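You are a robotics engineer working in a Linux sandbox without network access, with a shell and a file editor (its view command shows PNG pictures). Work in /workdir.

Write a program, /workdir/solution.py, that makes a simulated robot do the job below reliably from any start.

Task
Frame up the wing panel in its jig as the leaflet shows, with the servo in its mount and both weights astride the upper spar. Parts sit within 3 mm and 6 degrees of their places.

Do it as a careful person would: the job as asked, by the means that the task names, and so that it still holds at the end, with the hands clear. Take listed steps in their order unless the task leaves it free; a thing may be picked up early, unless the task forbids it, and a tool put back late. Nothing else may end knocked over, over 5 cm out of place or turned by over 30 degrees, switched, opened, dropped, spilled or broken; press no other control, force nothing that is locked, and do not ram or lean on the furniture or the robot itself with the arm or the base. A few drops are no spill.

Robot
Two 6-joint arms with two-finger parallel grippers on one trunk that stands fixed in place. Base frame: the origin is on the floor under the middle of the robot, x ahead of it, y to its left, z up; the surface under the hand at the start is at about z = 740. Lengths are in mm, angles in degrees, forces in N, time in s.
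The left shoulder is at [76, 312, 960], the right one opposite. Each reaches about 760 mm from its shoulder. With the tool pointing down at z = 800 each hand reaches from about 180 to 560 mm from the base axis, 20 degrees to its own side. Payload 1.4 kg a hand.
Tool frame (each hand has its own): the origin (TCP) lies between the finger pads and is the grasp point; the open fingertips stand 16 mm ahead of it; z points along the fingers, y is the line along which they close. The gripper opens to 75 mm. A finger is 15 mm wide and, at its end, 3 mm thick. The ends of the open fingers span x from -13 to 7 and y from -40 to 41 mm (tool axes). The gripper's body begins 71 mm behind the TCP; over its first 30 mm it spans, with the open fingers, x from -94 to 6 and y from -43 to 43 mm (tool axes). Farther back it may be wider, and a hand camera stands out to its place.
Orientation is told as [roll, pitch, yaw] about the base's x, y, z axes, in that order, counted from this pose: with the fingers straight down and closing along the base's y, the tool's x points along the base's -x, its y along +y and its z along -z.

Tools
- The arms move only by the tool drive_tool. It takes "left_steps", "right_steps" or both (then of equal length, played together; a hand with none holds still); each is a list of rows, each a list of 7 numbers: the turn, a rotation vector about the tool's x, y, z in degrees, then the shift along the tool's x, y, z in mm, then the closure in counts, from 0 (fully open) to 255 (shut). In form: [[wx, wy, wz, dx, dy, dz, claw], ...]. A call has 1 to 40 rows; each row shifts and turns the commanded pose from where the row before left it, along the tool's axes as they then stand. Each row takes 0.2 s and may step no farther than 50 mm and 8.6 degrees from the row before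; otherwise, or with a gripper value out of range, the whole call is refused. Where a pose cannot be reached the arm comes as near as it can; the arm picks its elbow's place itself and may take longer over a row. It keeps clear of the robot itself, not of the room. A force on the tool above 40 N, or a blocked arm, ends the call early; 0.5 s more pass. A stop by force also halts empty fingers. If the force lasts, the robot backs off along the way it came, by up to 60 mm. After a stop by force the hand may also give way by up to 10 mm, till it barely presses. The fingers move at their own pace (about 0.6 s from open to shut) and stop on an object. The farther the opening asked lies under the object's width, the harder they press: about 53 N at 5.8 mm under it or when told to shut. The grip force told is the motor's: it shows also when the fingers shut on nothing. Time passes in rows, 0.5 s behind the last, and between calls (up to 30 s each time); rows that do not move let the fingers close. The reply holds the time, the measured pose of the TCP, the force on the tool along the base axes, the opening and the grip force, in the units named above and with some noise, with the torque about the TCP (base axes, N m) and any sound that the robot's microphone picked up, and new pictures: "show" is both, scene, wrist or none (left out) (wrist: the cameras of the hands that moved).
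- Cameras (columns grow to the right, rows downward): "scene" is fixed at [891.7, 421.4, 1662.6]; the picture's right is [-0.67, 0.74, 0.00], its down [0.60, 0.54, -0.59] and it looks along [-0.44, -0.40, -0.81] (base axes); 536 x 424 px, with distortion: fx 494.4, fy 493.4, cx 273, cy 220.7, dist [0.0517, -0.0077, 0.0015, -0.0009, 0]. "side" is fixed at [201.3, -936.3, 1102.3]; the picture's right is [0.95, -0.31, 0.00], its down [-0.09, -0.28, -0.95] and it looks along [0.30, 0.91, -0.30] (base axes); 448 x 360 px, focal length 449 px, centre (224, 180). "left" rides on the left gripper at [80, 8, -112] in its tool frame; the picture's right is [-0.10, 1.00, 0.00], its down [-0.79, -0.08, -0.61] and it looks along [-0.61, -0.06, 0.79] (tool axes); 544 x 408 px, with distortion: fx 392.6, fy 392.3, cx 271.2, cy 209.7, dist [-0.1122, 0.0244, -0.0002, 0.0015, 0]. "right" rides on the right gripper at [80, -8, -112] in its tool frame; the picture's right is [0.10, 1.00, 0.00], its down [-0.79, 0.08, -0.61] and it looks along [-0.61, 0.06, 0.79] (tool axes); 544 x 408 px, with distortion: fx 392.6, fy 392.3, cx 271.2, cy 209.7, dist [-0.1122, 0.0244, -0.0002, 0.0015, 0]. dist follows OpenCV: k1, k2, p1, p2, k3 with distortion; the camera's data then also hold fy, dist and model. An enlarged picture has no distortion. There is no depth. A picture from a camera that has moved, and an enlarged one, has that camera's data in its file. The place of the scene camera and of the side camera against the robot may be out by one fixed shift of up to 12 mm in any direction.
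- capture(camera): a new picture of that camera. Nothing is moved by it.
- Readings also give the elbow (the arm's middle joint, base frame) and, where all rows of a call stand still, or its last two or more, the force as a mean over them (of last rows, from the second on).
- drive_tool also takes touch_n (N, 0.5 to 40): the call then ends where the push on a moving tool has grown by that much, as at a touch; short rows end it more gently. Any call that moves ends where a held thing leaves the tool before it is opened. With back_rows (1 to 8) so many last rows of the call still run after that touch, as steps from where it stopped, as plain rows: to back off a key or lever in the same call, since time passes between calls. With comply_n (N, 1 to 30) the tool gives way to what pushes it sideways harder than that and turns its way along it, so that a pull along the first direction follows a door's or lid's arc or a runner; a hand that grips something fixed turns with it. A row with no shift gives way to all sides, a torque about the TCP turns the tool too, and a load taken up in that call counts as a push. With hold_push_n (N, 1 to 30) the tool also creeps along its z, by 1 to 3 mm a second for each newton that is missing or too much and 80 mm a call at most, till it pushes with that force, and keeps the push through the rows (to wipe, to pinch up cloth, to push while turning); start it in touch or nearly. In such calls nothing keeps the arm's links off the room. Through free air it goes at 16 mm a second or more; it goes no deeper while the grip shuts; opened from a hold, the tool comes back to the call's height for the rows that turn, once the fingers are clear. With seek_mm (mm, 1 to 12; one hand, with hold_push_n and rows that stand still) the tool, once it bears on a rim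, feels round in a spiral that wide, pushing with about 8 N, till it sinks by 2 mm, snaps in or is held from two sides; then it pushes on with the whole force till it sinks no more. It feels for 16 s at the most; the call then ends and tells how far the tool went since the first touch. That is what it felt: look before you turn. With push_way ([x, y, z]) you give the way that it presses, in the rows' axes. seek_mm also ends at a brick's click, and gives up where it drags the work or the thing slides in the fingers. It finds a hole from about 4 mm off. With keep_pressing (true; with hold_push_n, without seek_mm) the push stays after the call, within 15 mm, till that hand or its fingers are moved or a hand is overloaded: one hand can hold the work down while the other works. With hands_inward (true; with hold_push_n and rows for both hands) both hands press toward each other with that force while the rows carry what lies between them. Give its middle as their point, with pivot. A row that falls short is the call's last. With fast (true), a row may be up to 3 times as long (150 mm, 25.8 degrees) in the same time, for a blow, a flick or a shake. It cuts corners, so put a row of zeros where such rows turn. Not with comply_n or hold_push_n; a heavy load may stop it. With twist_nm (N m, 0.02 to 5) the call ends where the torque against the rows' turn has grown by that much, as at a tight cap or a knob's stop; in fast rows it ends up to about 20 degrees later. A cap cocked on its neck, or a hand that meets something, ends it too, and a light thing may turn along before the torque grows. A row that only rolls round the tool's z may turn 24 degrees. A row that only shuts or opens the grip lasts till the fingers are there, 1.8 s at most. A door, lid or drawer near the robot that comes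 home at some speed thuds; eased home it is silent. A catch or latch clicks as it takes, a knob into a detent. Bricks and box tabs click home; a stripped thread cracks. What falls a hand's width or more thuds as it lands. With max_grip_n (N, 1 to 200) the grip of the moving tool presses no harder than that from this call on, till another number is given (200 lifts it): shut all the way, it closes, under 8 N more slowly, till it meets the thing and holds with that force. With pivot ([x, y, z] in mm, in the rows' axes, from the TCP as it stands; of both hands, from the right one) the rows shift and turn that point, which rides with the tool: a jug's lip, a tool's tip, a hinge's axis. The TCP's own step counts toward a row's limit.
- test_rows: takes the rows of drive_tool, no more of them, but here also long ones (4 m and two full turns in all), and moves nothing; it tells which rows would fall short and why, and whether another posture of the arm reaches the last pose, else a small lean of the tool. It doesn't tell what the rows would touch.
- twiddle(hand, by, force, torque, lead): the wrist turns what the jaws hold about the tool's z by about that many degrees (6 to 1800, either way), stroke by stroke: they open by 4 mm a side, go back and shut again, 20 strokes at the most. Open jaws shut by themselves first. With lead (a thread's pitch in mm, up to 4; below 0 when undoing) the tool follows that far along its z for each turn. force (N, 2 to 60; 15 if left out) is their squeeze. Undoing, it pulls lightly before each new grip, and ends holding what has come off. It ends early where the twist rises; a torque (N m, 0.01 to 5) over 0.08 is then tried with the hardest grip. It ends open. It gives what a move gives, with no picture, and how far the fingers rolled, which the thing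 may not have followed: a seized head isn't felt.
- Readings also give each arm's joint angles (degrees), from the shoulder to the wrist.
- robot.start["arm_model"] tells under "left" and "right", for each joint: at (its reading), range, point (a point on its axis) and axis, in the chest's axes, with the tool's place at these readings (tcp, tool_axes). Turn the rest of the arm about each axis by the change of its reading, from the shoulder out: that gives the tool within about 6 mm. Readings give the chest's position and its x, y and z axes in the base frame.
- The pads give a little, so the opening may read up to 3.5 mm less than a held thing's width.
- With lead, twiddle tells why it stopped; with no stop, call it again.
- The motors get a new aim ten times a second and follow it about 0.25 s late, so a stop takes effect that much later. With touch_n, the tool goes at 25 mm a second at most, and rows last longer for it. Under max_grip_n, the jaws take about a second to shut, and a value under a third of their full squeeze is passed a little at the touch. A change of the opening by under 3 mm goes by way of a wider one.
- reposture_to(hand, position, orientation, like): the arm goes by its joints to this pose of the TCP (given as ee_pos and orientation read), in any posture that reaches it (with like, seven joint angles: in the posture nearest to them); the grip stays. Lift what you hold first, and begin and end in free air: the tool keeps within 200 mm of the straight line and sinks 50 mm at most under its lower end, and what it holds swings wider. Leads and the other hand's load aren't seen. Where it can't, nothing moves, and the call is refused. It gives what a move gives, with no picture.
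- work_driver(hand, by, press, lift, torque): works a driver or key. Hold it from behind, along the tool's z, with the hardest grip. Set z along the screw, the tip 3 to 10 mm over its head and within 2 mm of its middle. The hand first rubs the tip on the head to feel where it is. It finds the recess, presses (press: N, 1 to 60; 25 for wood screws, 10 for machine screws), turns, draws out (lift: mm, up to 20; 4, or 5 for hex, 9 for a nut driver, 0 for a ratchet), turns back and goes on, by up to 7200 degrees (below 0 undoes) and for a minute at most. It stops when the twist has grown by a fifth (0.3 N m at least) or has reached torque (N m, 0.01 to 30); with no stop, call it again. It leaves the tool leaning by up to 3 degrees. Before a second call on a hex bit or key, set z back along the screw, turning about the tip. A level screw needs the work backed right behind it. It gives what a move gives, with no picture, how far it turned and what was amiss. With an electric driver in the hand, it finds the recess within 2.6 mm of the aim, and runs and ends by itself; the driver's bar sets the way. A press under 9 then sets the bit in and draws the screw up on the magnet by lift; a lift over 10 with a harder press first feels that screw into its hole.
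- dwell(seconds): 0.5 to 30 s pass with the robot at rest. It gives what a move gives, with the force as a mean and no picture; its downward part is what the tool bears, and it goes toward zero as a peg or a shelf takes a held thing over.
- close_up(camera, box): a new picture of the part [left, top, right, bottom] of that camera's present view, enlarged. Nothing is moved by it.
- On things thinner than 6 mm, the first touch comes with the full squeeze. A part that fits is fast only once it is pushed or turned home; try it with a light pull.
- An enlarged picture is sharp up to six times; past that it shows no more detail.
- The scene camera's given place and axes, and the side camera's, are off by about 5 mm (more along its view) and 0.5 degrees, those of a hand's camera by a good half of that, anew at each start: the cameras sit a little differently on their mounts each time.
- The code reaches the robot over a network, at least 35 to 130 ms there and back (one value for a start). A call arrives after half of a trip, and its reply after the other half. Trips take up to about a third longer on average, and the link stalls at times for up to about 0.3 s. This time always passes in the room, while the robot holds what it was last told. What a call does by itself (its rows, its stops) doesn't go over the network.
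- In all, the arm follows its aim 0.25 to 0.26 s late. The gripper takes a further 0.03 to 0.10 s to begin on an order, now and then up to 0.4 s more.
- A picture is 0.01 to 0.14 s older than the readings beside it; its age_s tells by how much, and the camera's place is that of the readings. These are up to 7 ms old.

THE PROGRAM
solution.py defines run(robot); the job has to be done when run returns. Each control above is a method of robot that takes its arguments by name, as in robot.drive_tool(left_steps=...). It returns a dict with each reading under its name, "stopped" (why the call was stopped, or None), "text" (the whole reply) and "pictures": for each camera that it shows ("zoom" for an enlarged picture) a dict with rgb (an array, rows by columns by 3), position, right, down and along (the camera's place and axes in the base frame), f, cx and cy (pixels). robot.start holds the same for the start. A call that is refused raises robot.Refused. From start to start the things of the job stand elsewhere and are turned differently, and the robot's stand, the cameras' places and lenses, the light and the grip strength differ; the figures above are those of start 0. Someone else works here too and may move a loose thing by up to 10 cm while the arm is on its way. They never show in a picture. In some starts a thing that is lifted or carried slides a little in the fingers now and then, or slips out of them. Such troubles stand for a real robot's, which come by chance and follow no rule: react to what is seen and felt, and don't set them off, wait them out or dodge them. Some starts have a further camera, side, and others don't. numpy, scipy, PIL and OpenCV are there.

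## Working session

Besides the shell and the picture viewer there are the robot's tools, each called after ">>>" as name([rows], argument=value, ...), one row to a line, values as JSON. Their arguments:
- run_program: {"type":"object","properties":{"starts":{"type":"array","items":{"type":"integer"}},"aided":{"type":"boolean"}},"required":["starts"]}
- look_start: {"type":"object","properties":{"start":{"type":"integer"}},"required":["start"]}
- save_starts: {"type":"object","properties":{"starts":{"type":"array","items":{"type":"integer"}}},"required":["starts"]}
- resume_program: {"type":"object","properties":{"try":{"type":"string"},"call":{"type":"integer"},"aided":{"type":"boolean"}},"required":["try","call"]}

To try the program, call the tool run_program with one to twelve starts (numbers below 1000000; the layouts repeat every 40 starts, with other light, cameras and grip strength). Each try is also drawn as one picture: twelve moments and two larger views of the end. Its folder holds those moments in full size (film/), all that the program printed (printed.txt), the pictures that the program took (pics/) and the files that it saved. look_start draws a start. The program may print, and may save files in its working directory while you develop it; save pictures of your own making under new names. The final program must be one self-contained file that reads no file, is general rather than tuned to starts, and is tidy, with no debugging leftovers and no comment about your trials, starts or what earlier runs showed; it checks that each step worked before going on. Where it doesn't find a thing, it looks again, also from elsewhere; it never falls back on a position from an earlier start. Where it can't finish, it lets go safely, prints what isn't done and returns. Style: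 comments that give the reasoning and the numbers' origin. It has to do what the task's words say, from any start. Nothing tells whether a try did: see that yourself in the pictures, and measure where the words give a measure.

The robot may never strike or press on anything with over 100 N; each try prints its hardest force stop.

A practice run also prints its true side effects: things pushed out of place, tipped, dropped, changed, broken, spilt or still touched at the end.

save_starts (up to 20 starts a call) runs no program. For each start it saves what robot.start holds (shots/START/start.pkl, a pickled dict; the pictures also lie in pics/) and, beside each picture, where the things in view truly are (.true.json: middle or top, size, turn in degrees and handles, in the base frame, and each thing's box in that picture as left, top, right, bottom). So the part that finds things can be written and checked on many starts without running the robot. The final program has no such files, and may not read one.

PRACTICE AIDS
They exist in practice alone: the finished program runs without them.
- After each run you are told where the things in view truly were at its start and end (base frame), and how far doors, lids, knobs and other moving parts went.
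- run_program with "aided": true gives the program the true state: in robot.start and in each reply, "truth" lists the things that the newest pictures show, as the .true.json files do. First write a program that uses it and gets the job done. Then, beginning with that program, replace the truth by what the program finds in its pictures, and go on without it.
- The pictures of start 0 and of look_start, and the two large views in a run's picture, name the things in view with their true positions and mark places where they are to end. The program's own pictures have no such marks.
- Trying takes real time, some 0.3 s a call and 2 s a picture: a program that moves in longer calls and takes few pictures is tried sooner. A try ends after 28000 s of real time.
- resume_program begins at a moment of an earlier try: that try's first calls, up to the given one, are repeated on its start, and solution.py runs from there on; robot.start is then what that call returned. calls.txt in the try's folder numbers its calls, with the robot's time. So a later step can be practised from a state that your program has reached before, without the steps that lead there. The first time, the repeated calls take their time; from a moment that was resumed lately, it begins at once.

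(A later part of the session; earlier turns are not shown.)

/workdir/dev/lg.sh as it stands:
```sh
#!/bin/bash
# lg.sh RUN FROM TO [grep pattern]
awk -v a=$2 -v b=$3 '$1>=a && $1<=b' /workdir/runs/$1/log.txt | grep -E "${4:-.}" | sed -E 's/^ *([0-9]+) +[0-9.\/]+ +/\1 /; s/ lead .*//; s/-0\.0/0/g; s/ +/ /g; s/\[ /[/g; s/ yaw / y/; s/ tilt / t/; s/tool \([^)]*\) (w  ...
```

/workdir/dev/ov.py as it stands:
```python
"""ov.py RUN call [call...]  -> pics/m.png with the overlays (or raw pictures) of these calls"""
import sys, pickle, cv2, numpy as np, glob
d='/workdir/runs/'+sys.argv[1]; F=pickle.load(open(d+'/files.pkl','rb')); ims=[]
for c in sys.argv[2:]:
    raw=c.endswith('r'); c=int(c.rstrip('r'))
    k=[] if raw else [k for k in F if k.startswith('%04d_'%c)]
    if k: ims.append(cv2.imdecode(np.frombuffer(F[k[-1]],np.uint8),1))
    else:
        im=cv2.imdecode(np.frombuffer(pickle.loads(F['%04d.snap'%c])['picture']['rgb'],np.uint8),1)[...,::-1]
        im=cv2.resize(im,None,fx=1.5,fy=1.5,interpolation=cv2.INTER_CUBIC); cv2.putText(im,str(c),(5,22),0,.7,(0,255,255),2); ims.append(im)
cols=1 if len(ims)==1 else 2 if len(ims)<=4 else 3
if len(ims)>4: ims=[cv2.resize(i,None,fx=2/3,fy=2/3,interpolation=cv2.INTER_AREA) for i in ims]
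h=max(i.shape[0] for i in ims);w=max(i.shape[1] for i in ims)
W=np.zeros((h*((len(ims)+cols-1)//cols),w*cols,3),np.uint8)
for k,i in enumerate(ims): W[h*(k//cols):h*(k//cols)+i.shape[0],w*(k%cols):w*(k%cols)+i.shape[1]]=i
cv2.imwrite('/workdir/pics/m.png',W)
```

View /workdir/pics/m.png

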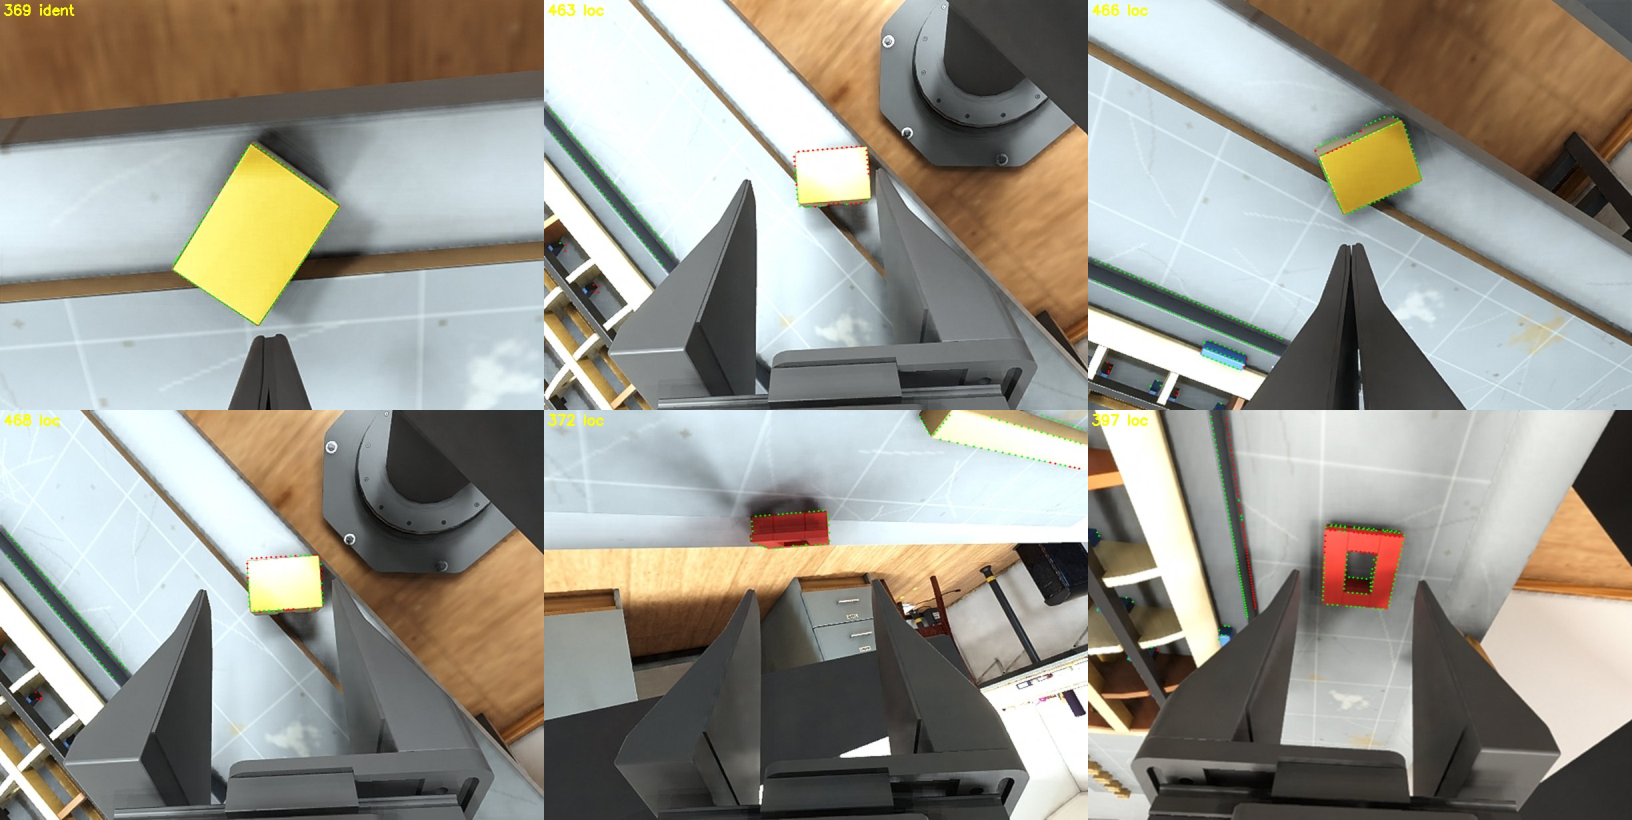

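```bash
cd /workdir; dev/lg.sh 026_start41 540 631 "PLAN|load|NUDGE|LINE_UP|is_home|play.*held|locate" | sed -E 's/TRUE.*//; s/ F \[[^]]*\]//' | cut -c1-130 | head -75
```

```text
540 locate l mount T 0.77 71 [50|49] (4.2 -19.1 9.9|-0.1 0.1 -1.3) 
540 PLAN servo right tip [-0. -0.4 18.6] from (-179.6 187.7 19.5|-0.1 -15.2 159.1) to (5.0 -13.8 39.3|0.0 -15.0 -90.0) cost 6.1 fi
542 locate r servo T 0.88 65 [56|55] (-187.5 190.2 -13.6|-1.3 0.8 -110.8) 
544 locate r servo T 0.86 65 [54|44] (-187.2 189.9 -13.8|-1.3 0.6 -111.4) 
548 play r 81 w 11.4 held (3.8 -20.3 35.4|-0.2 0.0 -0.4)
549 load own T 0.72 39 (1.9 -19.3 35.3|-0.1 0.1 -1.1) slid [-0. 0.9 -0.2] 
550 load side T 0.92 34 [31|31] (1.9 -18.8 36.8|0.2 0.1 -1.1) slid [0.2 0. -1.5] 
550 LINE_UP
551 play r 8 w 11.4 held (5.2 -19.6 24.3|0 -0.2 -0.1)
552 load own T 0.82 55 (3.5 -19.5 24.4|0 1.7 0.1) slid [1.6 0.3 -0.9] 
553 play r 7 w 11.4 held (5.5 -19.4 22.8|-0.2 0.0 0.0)
554 play r 17 w 11.4 held (6.8 -19.3 20.0|0.0 -0.6 0.1)
555 load own T 0.70 43 (7.9 -20.2 20.7|0.1 -1.6 0.5) slid [0.4 0.1 -0. ] 
556 load side T 0.59 32 [10|8] (7.9 -20.8 20.4|-0.6 -1.6 0.5) slid [-0.7 -0.4 0.4] 
556 is_home -> False
556 NUDGE
557 play r 29 w 11.4 held (3.2 -18.1 20.4|0.7 0.3 0)
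558 load own T 0.81 47 (1.9 -17.2 20.2|0.8 0.4 0.2) slid [0.3 -0. 0. ] 
559 load side T 0.58 39 [11|11] (1.9 -16.9 20.7|-0.4 0.4 0.2) slid [-1.2 0.5 -0.6] 
559 is_home -> False
559 LINE_UP
560 play r 10 w 11.4 held (4.7 -18.9 24.6|0.2 0.1 0)
561 load own T 0.65 39 (4.5 -18.6 24.6|0.2 0.3 -0.6) slid [0.6 0.5 -0.1] 
562 play r 18 w 11.4 held (4.8 -18.2 20.3|0.1 -0.3 0.3)
563 load own T 0.81 56 (3.1 -19.3 20.5|0.1 2.3 -0.1) slid [3.1 0.1 -0.7] 
564 load side T 0.58 39 [11|19] (3.1 -17.6 20.9|-0.8 2.3 -0.2) slid [-0.9 1.8 -0.9] 
564 is_home -> False
564 NUDGE
565 play r 29 w 11.4 held (10.3 -19.0 20.9|0.1 -1.3 0)
566 load own T 0.75 44 (11.1 -18.6 21.1|0.1 -3.7 -0.1) slid [0.7 0.8 -0.2] 
567 load side T 0.72 33 [20|20] (11.1 -20.3 20.5|-0.4 -3.7 -0.1) slid [-0.5 -1.4 0.9] 
567 is_home -> False
567 LINE_UP
568 play r 10 w 11.4 held (5.9 -20.1 23.2|-0.3 -0.3 0.1)
569 load own T 0.80 43 (5.6 -19.4 22.5|-0.3 -1.3 1.3) slid [-0.7 0. -0. ] 
570 play r 8 w 11.4 held (6.8 -19.5 24.8|0 -0.1 -0.2)
571 play r 7 w 11.4 held (3.7 -17.9 23.8|0.1 0.1 0.0)
572 play r 8 w 11.4 held (4.9 -20.2 24.4|-0.1 0.0 0)
573 play r 18 w 11.4 held (4.0 -17.7 19.9|0.1 -0.3 0.4)
574 load own T 0.76 47 (3.6 -19.9 20.4|0.1 0.8 -0.1) slid [0.3 0.1 -0.1] 
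575 load side T 0.70 47 [27|14] (3.6 -20.3 20.4|-1.7 0.8 -0.1) slid [-1.7 0. -0.1] 
575 is_home -> False
575 NUDGE
576 play r 29 w 11.4 held (7.3 -15.3 19.8|1.0 -0.5 -0.1)
577 load own T 0.84 51 (6.7 -14.9 19.8|1.0 0.1 -0.3) slid [0.7 0.2 0. ] 
578 load side T 0.77 41 [29|27] (6.7 -15.0 20.0|2.9 0.1 -0.2) slid [1.8 -0.7 -0. ] 
578 is_home -> False
578 LINE_UP
579 play r 10 w 11.4 held (4.5 -18.3 23.6|0 0 0)
580 load own T 0.72 44 (4.5 -19.3 23.3|0 -0.1 0.1) slid [0.4 0. 0.1] 
581 play r 17 w 11.4 held (4.7 -18.4 19.9|0.2 -0.3 0.2)
582 load own T 0.79 48 (4.4 -19.2 20.2|0.1 -0.2 0) slid [0.3 0.1 -0. ] 
583 load side T 0.53 31 [3|3] (4.4 -19.3 20.3|0.3 -0.2 0) slid [0.1 -0.1 -0. ] 
583 is_home -> False
583 NUDGE
584 play r 29 w 11.4 held (6.7 -15.9 19.8|0.5 -0.7 0.3)
585 load own T 0.84 41 (6.6 -16.1 20.1|0.5 0.0 -0.5) slid [1.2 0.7 -0.2] 
586 load side T 0.67 33 [17|17] (6.6 -15.5 19.7|0.5 0.0 -0.5) slid [-0. 0.7 0.2] 
586 is_home -> False
588 play r 77 w 11.2 held (-188.0 192.1 38.0|-1.3 1.0 -111.3)
589 load own T 0.89 54 (-188.2 191.2 38.5|-1.4 0.2 -110.6) slid [0.2 0.1 -0.1] 
590 load side T 0.81 91 [70|70] (-188.4 191.2 35.2|-0.6 0.2 -110.6) slid [0.8 0.4 3.4] 
590 LINE_UP
591 play r 20 w 11.2 held (-188.0 191.1 -2.3|-1.5 0.6 -111.5)
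592 load own T 0.79 48 (-188.4 189.6 -2.3|-1.6 0.3 -111.3) slid [-0.1 -0.1 -0.1] 
593 play r 14 w 11.2 held (-187.5 190.2 -12.3|-1.3 0.6 -111.4)
596 locate l servo T 0.79 139 [101|88] (-187.6 187.4 -13.7|-0.5 -0.7 -112.1) 
599 locate r servo T 0.76 77 [53|46] (-186.1 186.9 -14.7|-1.2 0.7 -111.1) 
599 PLAN servo right tip [0. 0. 18.5] from (-187.0 186.8 19.8|0.7 1.2 -21.0) to (5.0 -20.5 40.2|0.0 0.0 90.0) cost 2.8 final T ope
601 locate r servo T 0.75 51 [34|32] (-185.7 188.2 -14.0|-0.7 0.9 -110.9) 
603 locate r servo T 0.76 62 [42|31] (-185.8 188.5 -14.2|-0.3 0.6 -110.9) 
606 play r 57 w 11.4 held (3.1 -19.6 36.5|-0.1 0.2 0)
607 load own T 0.78 47 (0.9 -20.1 36.3|-0.2 1.4 -0.2) slid [-0.9 0.3 0.2] 
608 load side T 0.86 36 [30|30] (0.9 -22.0 38.5|-0.3 1.4 -0.2) slid [0. 1.9 -2.2] 
608 LINE_UP
```

```bash
cd /workdir; dev/lg.sh 026_start44 512 707 "PLAN|load|NUDGE|locate|PRINT|identify" | sed -E 's/TRUE.*//; s/ F \[[^]]*\]//' | cut -c1-150 | awk '!/load own/' | head -70; dev/lg.sh 026_start43 580 617 "PLAN|load|NUDGE|locate|PRINT|identify" | sed -E 's/TRUE.*//; s/ F \[[^]]*\]//' | cut -c1-150
```

```text
512 locate r weight T 0.96 81 [78|76] (-25.0 94.6 17.8|0.4 -0.3 0.1) 
512 PLAN weight left tip [-0. -1. 12.2] from (-203.2 341.5 12.9|-0.9 -19.8 -26.2) to (-150.0 -9.1 12.7|0.0 -20.0 -90.0) cost 1.4 final False open 52 5
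514 locate l weight T 1.00 81 [81|81] (-197.5 337.6 -14.6|-0.3 0.4 63.6) 
516 locate l weight T 0.97 86 [83|83] (-195.8 336.5 -14.1|-0.4 0.1 63.5) 
521 load side T 0.93 77 [71|67] (-150.3 -11.2 36.4|0.8 1.6 0.4) slid [0.4 1.4 -2.4] 
528 locate r weight T 0.91 109 [98|75] (-152.5 -13.6 -14.3|0.3 0 1.4) 
530 locate l weight T 0.99 91 [90|90] (-151.6 -13.8 -14.2|0.2 0.0 0.5) 
530 PLAN weight right tip [0. 0. 12.] from (-151.6 -15.4 13.8|0.0 -0.2 90.5) to (-25.0 -131.5 46.0|0.0 0.0 -90.0) cost 0.8 final T open 52 52
534 locate r weight False 0.00 0 [-0|-0] (-151.6 -13.8 -14.2|0.2 0.0 0.5) 
534 PRINT the weight is not where it was
538 locate r weight False 0.00 0 [-0|-0] (-151.6 -13.8 -14.2|0.2 0.0 0.5) 
552 identify weight margin 0.33 1.00 138 (-169.6 -61.2 -14.1|0 0.1 1.2) 
552 PLAN weight right tip [0. 0. 12.] from (-169.5 -62.7 13.9|0.1 0.0 91.2) to (-25.0 -131.5 46.0|0.0 0.0 -90.0) cost 0.7 final T open 52 52
554 locate r weight T 0.92 72 [66|66] (-170.2 -59.5 -14.5|1.3 -0.1 1.2) 
556 locate r weight T 0.93 86 [80|80] (-170.6 -61.4 -13.7|1.4 0.2 1.3) 
561 load side T 0.66 47 [23|15] (-22.7 -133.2 42.5|-0.7 -0.1 179.5) slid [0.7 -0.7 -0.3] 
567 load side T 0.73 33 [-10|21] (-24.9 -137.2 9.6|12.4 0.1 -179.7) slid [-12.4 -1.8 8.5] 
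567 NUDGE
570 load side T 0.84 27 [-27|22] (-26.8 -129.7 21.2|-13.8 -0.8 179.7) slid [13.6 -0.6 -8.7] 
576 load side T 0.81 35 [-10|27] (-25.5 -136.4 9.4|11.9 -0.5 -179.9) slid [-11.8 -1.1 8.7] 
576 NUDGE
579 load side T 0.84 27 [-29|22] (-27.0 -131.4 19.8|-14.2 -0.6 180.0) slid [14.2 -1.8 -8. ] 
585 load side T 0.81 35 [7|27] (-24.9 -135.8 9.1|12.3 0.5 -179.3) slid [-12.3 -0.3 9.1] 
585 NUDGE
588 load side T 0.58 26 [-15|7] (-27.0 -140.8 15.7|23.1 -1.3 179.7) slid [-22.7 2.7 -2.7] 
593 load side False 0.44 24 [-20|-7] (-25.9 -133.0 17.9|-0.1 -0.1 -179.5) slid [0. -0. -0.] 
593 PRINT the weight is not seen in the fingers
597 load side T 0.53 34 [-51|4] (-25.4 -132.7 51.3|-10.0 -0.3 179.4) slid [10.1 3.3 -9.5] 
604 load side T 0.81 26 [-17|20] (-24.5 -129.4 23.6|-20.9 0.1 -179.8) slid [20.5 -0.9 3.5] 
604 NUDGE
607 load side T 0.75 30 [-2|20] (-25.3 -141.2 9.3|14.1 -0.1 179.7) slid [-13. -1.6 9.3] 
614 load side T 0.78 25 [-14|18] (-27.1 -132.9 21.1|-14.3 -0.6 179.9) slid [14.7 -1.2 -9.1] 
614 NUDGE
617 load side T 0.76 32 [-5|22] (-23.3 -137.9 9.3|12.3 0.5 -179.8) slid [-12.1 -1.1 9.3] 
622 load side T 0.85 22 [-13|18] (-26.8 -132.3 19.6|-14.5 -0.7 179.9) slid [14.9 -1.2 -8.3] 
622 NUDGE
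625 load side T 0.74 32 [6|21] (-23.6 -137.9 9.1|11.8 -0.1 179.6) slid [-11.6 -0.3 9.2] 
632 load side T 0.80 32 [-26|24] (-27.2 -143.8 13.1|22.9 -0.8 180.0) slid [-22.2 0.9 -1.9] 
632 NUDGE
635 load side T 0.62 24 [-21|9] (-25.6 -128.6 25.5|-30.6 -0.4 180.0) slid [30.5 -1.2 -7.9] 
639 load side T 0.84 57 [46|46] (-172.7 -62.9 36.1|2.8 0.7 0.7) slid [-1.8 -1.3 1.1] 
645 locate l weight T 0.92 84 [77|66] (-171.6 -62.8 -13.8|0.3 0.0 0.8) 
645 PLAN weight right tip [0. 0. 12.] from (-171.6 -64.4 14.2|0.0 -0.3 90.8) to (-25.0 -131.5 46.0|0.0 0.0 -90.0) cost 0.7 final T open 52 52
647 locate r weight T 0.92 71 [65|65] (-170.8 -62.2 -14.4|1.3 0 1.2) 
649 locate r weight T 0.94 89 [83|83] (-170.4 -61.7 -14.6|1.6 0 1.0) 
654 load side T 0.68 50 [27|30] (-24.6 -132.5 42.1|-0.8 0.2 -179.4) slid [0.9 -0. -1.3] 
661 load side T 0.79 33 [-14|24] (-24.9 -135.9 9.5|12.2 0.4 -179.5) slid [-12.1 -1.2 8.6] 
661 NUDGE
664 load side T 0.85 23 [-28|19] (-26.1 -132.8 20.7|-13.7 -0.7 179.8) slid [13.7 -1.1 -8.7] 
672 load side T 0.75 30 [-5|20] (-25.3 -137.1 9.1|12.4 0.4 -179.0) slid [-12.5 -1.4 9.3] 
672 NUDGE
675 load side T 0.87 20 [-18|17] (-26.7 -132.2 20.5|-11.0 -1.1 179.2) slid [11.1 -0.3 -9.6] 
680 load side T 0.76 31 [4|21] (-25.2 -136.8 9.1|11.8 0.3 -179.5) slid [-11.6 -1.4 9.2] 
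680 NUDGE
683 load side T 0.87 20 [-27|17] (-26.8 -131.4 20.6|-11.2 -0.7 179.8) slid [11.1 -0.6 -9.3] 
690 load side T 0.95 18 [-13|17] (-25.1 -133.8 16.7|0.1 -0.1 180.0) slid [-0.1 -0.7 1.4] 
693 locate l weight T 0.76 62 [42|37] (-25.6 -131.9 17.7|0.2 -0.4 -179.4) 
696 locate r leading edge T 0.91 155 [139|150] (-81.5 0.4 0.3|0.1 1.2 -0.4) 
697 locate r trailing edge T 0.97 96 [93|94] (88.5 0 0.0|0.0 -0.7 0) 
698 locate r carbon spar T 0.65 135 [63|77] (-55.2 -0.4 17.0|0.0 0.0 -0.3) 
699 locate r carbon spar T 0.68 61 [32|29] (31.9 -0.3 13.5|0.0 -0.1 -0.2) 
700 locate r servo False 0.55 12 [2|4] (4.2 -19.4 5.5|0.1 -0.4 0.5) 
703 locate r servo T 0.85 78 [64|39] (4.3 -18.9 5.2|0.6 -0.4 0) 
704 locate l weight T 0.99 81 [80|80] (-25.8 95.0 17.9|-0.3 0.2 0.6) 
707 locate r weight T 0.91 82 [74|78] (-25.4 -132.7 17.9|0.6 0 0.4) 
707 PRINT The panel is framed up.
580 locate r servo T 0.91 80 [72|43] (3.7 -19.7 5.3|0.9 -0.8 0.5) 
580 PLAN weight right tip [-0. -1.5 12.4] from (-228.0 190.0 4.2|-22.2 -27.8 93.8) to (-25.0 87.2 43.5|0 -30.0 90.0) cost 1.5 final T open 52 52
583 locate r weight T 0.96 81 [78|79] (-218.5 195.8 -20.0|-0.1 19.5 173.9) 
585 locate r weight T 0.89 85 [74|74] (-218.6 195.6 -19.8|-0.2 19.9 173.1) 
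588 load own T 0.99 69 (-24.2 96.7 42.0|-0.1 0.5 180.0) slid [0.3 0.1 0.3] 
589 load side T 0.84 38 [31|31] (-24.2 96.1 41.2|-0.3 0.5 180.0) slid [-0.1 0.9 0.3] 
591 load own T 0.96 70 (-25.0 95.9 32.4|0 -0.5 -178.8) slid [-0.8 -0.7 0.6] 
596 load own T 0.93 68 (-23.1 96.7 27.6|-0.9 0.5 179.6) slid [-0.7 -0.7 0.5] 
597 load side T 0.73 38 [24|24] (-23.1 96.8 27.8|-1.2 0.5 179.6) slid [-0.2 -0.1 -0.1] 
597 NUDGE
599 load own T 0.91 40 (-25.7 91.1 17.9|0.4 0.0 178.6) slid [0.2 -0.2 0.2] 
600 load side T 0.86 36 [30|31] (-25.7 90.2 18.1|1.1 0.0 178.6) slid [0.7 0.6 -0.5] 
602 load own T 0.99 69 (-25.4 96.2 32.2|-0.3 -0.2 -179.6) slid [-0.2 -0.4 0.5] 
605 load own T 0.92 66 (-24.1 96.5 28.0|-0.5 0.2 179.7) slid [-0.6 -0.5 0.5] 
606 load side T 0.73 38 [24|25] (-24.1 97.4 27.8|-1.0 0.2 179.7) slid [-0.6 -0.6 0.6] 
606 NUDGE
608 load own T 0.91 40 (-25.7 91.1 17.8|0.3 0 178.8) slid [0. -0.3 0.2] 
609 load side T 0.86 37 [31|29] (-25.7 90.1 17.9|0.6 0 178.8) slid [0.2 0.7 -0.5] 
611 load own T 0.96 68 (-25.3 95.2 30.2|-0.3 -0.2 -179.5) slid [-0.4 -0.5 0.4] 
613 load own T 0.93 42 (-25.3 95.0 17.9|0.0 0.5 178.9) slid [0.6 -0.2 0.2] 
614 load side T 0.82 33 [26|22] (-25.3 95.2 17.9|0.0 0.5 178.9) slid [0. -0.2 0.1] 
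617 locate l weight T 0.95 75 [71|74] (-25.8 95.6 17.9|0.1 -0.1 179.8) 
617 PLAN weight left tip [-0. -1. 12.2] from (-190.2 324.8 12.9|-0.5 -19.8 -28.6) to (-150.0 -9.1 12.7|0.0 -20.0 -90.0) cost 1.4 final False open 52 5
```

```bash
cd /workdir; python3 dev/ov.py 026_start44 560 561 566 567 570 690
```

```text
(no output)
```

View /workdir/pics/m.png

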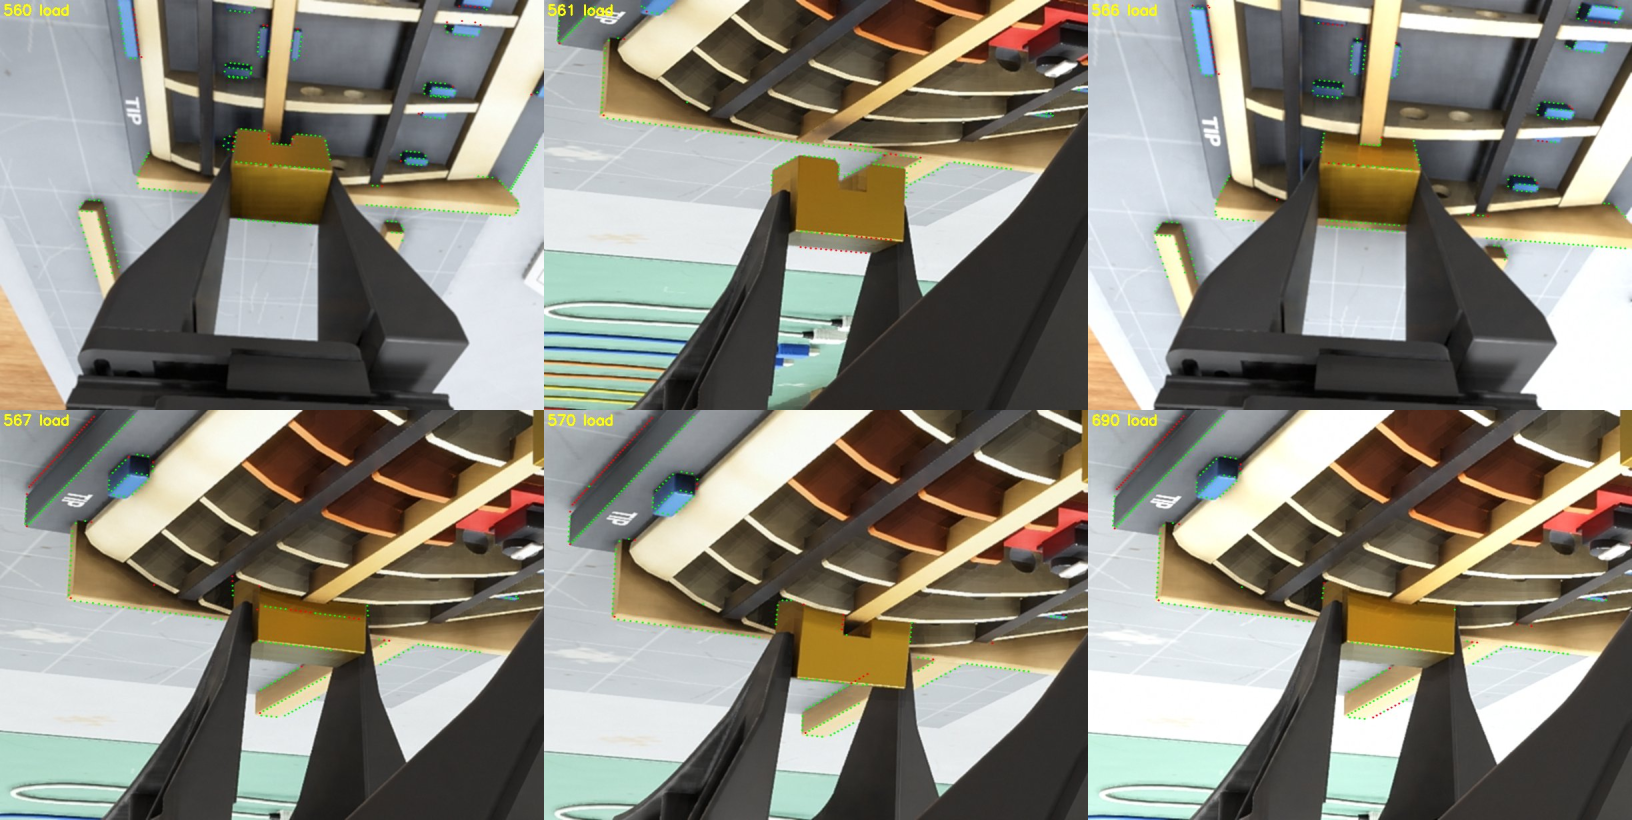

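```bash
cd /workdir; for a in "41 457 490" "41 631 707" "50 330 585" "51 330 470"; do set -- $a; echo == $a; dev/lg.sh 026_start$1 $2 $3 "identify|leads|PLAN|PRINT|MAKE" | sed -E 's/TRUE.*//; s/ from .* cost/ cost/' | cut -c1-210 | awk '!s[substr($0,5)]++' | head -32; done
```

```text
== 41 457 490
460 leads [('wood', [-9.0, -519.0], 104), ('wood', [105.0, -493.0], 923), ('dark', [60.0, -633.0], 511), ('dark', [-13.0, -426.0], 141), ('wood', [-59.0, -637.0], 237), ('wood', [-82.0, -534
465 identify mount margin 1.18 0.78 186 (-136.3 343.6 -13.9|-0.5 0.4 158.1) 
469 identify servo margin 0.00 0.22 30 None 
471 identify servo margin 0.00 0.18 18 None 
473 identify servo margin 0.88 0.81 143 (-184.6 189.6 -14.1|-0.2 0.0 -110.9) 
478 identify weight margin 0.48 0.98 161 (-89.3 248.0 -14.0|0.2 0.1 43.5) 
480 leads [('wood', [-9.0, -519.0], 104), ('wood', [105.0, -493.0], 923), ('dark', [-13.0, -426.0], 141), ('wood', [-59.0, -637.0], 237), ('wood', [-82.0, -534.0], 62), ('wood', [-64.0, -668
488 identify weight margin 0.00 0.00 0 None 
== 41 631 707
631 PLAN weight left tip [-0. -1. 12.2] cost 1.0 final T open 52 52
653 PLAN none weight (-214.7 37.7 -6.7|-90.7 -23.3 17.5)
653 MAKE_ROOM
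653 PRINT no hand can grip the weight as it seems to lie
656 leads []
670 leads [('brass', [-223.0, 56.0], 1038)]
672 identify weight margin 0.00 0.00 0 None 
677 identify weight margin 0.00 0.56 76 None 
687 leads [('brass', [-212.0, 75.0], 65)]
707 PRINT the weight was not found
== 50 330 585
333 PLAN carbon spar right tip [0. 19. -2.] cost 0.9 final T open 22 22
358 PLAN spruce spar right tip [0. 19. -2.] cost 0.8 final T open 24 24
381 leads [('red', [-193.0, 306.0], 175), ('dark', [-191.0, -76.0], 153), ('brass', [-80.0, 261.0], 1412)]
386 leads [('red', [-193.0, 306.0], 175), ('dark', [-191.0, -76.0], 153), ('brass', [-80.0, 261.0], 1412), ('red', [-193.0, 304.0], 86), ('brass', [-81.0, 256.0], 1390)]
393 leads [('red', [-193.0, 306.0], 175), ('dark', [-191.0, -76.0], 153), ('brass', [-80.0, 261.0], 1412), ('red', [-193.0, 304.0], 86), ('brass', [-81.0, 256.0], 1390), ('dark', [-184.0, -7
426 identify mount margin 1.05 0.91 148 (-204.6 300.0 -16.9|-2.0 33.1 175.8) 
430 identify servo margin 0.00 0.28 31 None 
432 identify servo margin 0.00 0.00 0 None 
436 identify servo margin 0.00 0.34 31 None 
438 identify servo margin 0.00 0.43 21 None 
442 identify servo margin 0.00 0.25 32 None 
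453 identify servo margin 0.00 0.33 31 None 
455 identify servo margin 0.00 0.36 30 None 
459 identify servo margin 0.00 0.26 38 None 
461 identify servo margin 0.00 0.08 6 None 
463 identify servo margin 0.00 0.59 53 None 
465 identify servo margin 0.00 0.42 63 None 
475 leads [('brass', [-80.0, 261.0], 1412), ('brass', [-81.0, 256.0], 1390), ('dark', [-92.0, 637.0], 216), ('brass', [-81.0, 262.0], 912), ('dark', [-31.0, -102.0], 73), ('dark', [-33.0, -6
489 identify servo margin 0.00 0.63 50 None 
491 identify servo margin 0.00 0.36 27 None 
498 identify servo margin 0.00 0.40 42 None 
500 identify servo margin 0.00 0.31 22 None 
504 leads [('brass', [-80.0, 261.0], 1412), ('brass', [-81.0, 256.0], 1390), ('brass', [-81.0, 262.0], 912), ('dark', [-31.0, -102.0], 73), ('dark', [-33.0, -60.0], 78), ('brass', [-86.0, 24
506 identify servo margin 0.00 0.35 39 None 
512 identify servo margin 0.00 0.32 33 None 
527 identify servo margin 0.00 0.34 20 None 
533 identify servo margin 0.00 0.32 52 None 
553 identify servo margin 0.00 0.37 38 None 
555 identify servo margin 0.00 0.28 20 None 
561 identify servo margin 0.00 0.27 24 None 
565 identify servo margin 0.00 0.56 54 None 
567 identify servo margin 0.00 0.33 19 None 
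== 51 330 470
349 PLAN spruce spar right tip [0. 19. -2.] cost 0.9 final T open 24 24
375 leads [('brass', [-236.0, 141.0], 874), ('brass', [-73.0, 433.0], 1668), ('red', [-212.0, 10.0], 1186), ('dark', [-94.0, 233.0], 588)]
377 identify mount margin 0.00 0.58 99 None 
379 identify mount margin 0.99 0.92 175 (-207.3 8.8 -17.7|-24.8 -6.0 78.1) 
381 identify servo margin 1.28 0.85 148 (-94.5 232.6 -14.0|0.6 0.4 162.1) 
386 identify weight margin 0.43 0.98 162 (-75.8 424.3 -13.9|0.5 -0.2 35.2) 
388 identify weight margin 0.32 0.76 126 (-227.6 142.2 -13.0|-88.8 0.3 64.3) 
388 PLAN mount right tip [0. 10.6 6.2] cost 5.6 final False open 48 48
406 PLAN mount right tip [0. 0.2 6. ] cost 4.5 final T open 48 37
427 PLAN servo right tip [-0. -0.4 18.6] cost 7.0 final T open 28 28
456 PLAN none weight (-227.6 142.2 -13.0|-88.8 0.3 64.3)
456 MAKE_ROOM
456 PRINT no hand can grip the weight as it seems to lie
459 leads []
459 PRINT no hand can look at [-309. 148. -14.]
461 leads [('brass', [-238.0, 152.0], 161)]
463 leads [('brass', [-238.0, 152.0], 161), ('brass', [-236.0, 142.0], 849)]
465 identify weight margin 0.30 0.80 132 (-223.3 137.3 -12.9|-89.0 0.9 64.3) 
465 PLAN none weight (-223.3 137.3 -12.9|-89.0 0.9 64.3)
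468 PRINT no hand can look at [-305. 143. -14.]
470 leads [('brass', [-234.0, 151.0], 317)]
```

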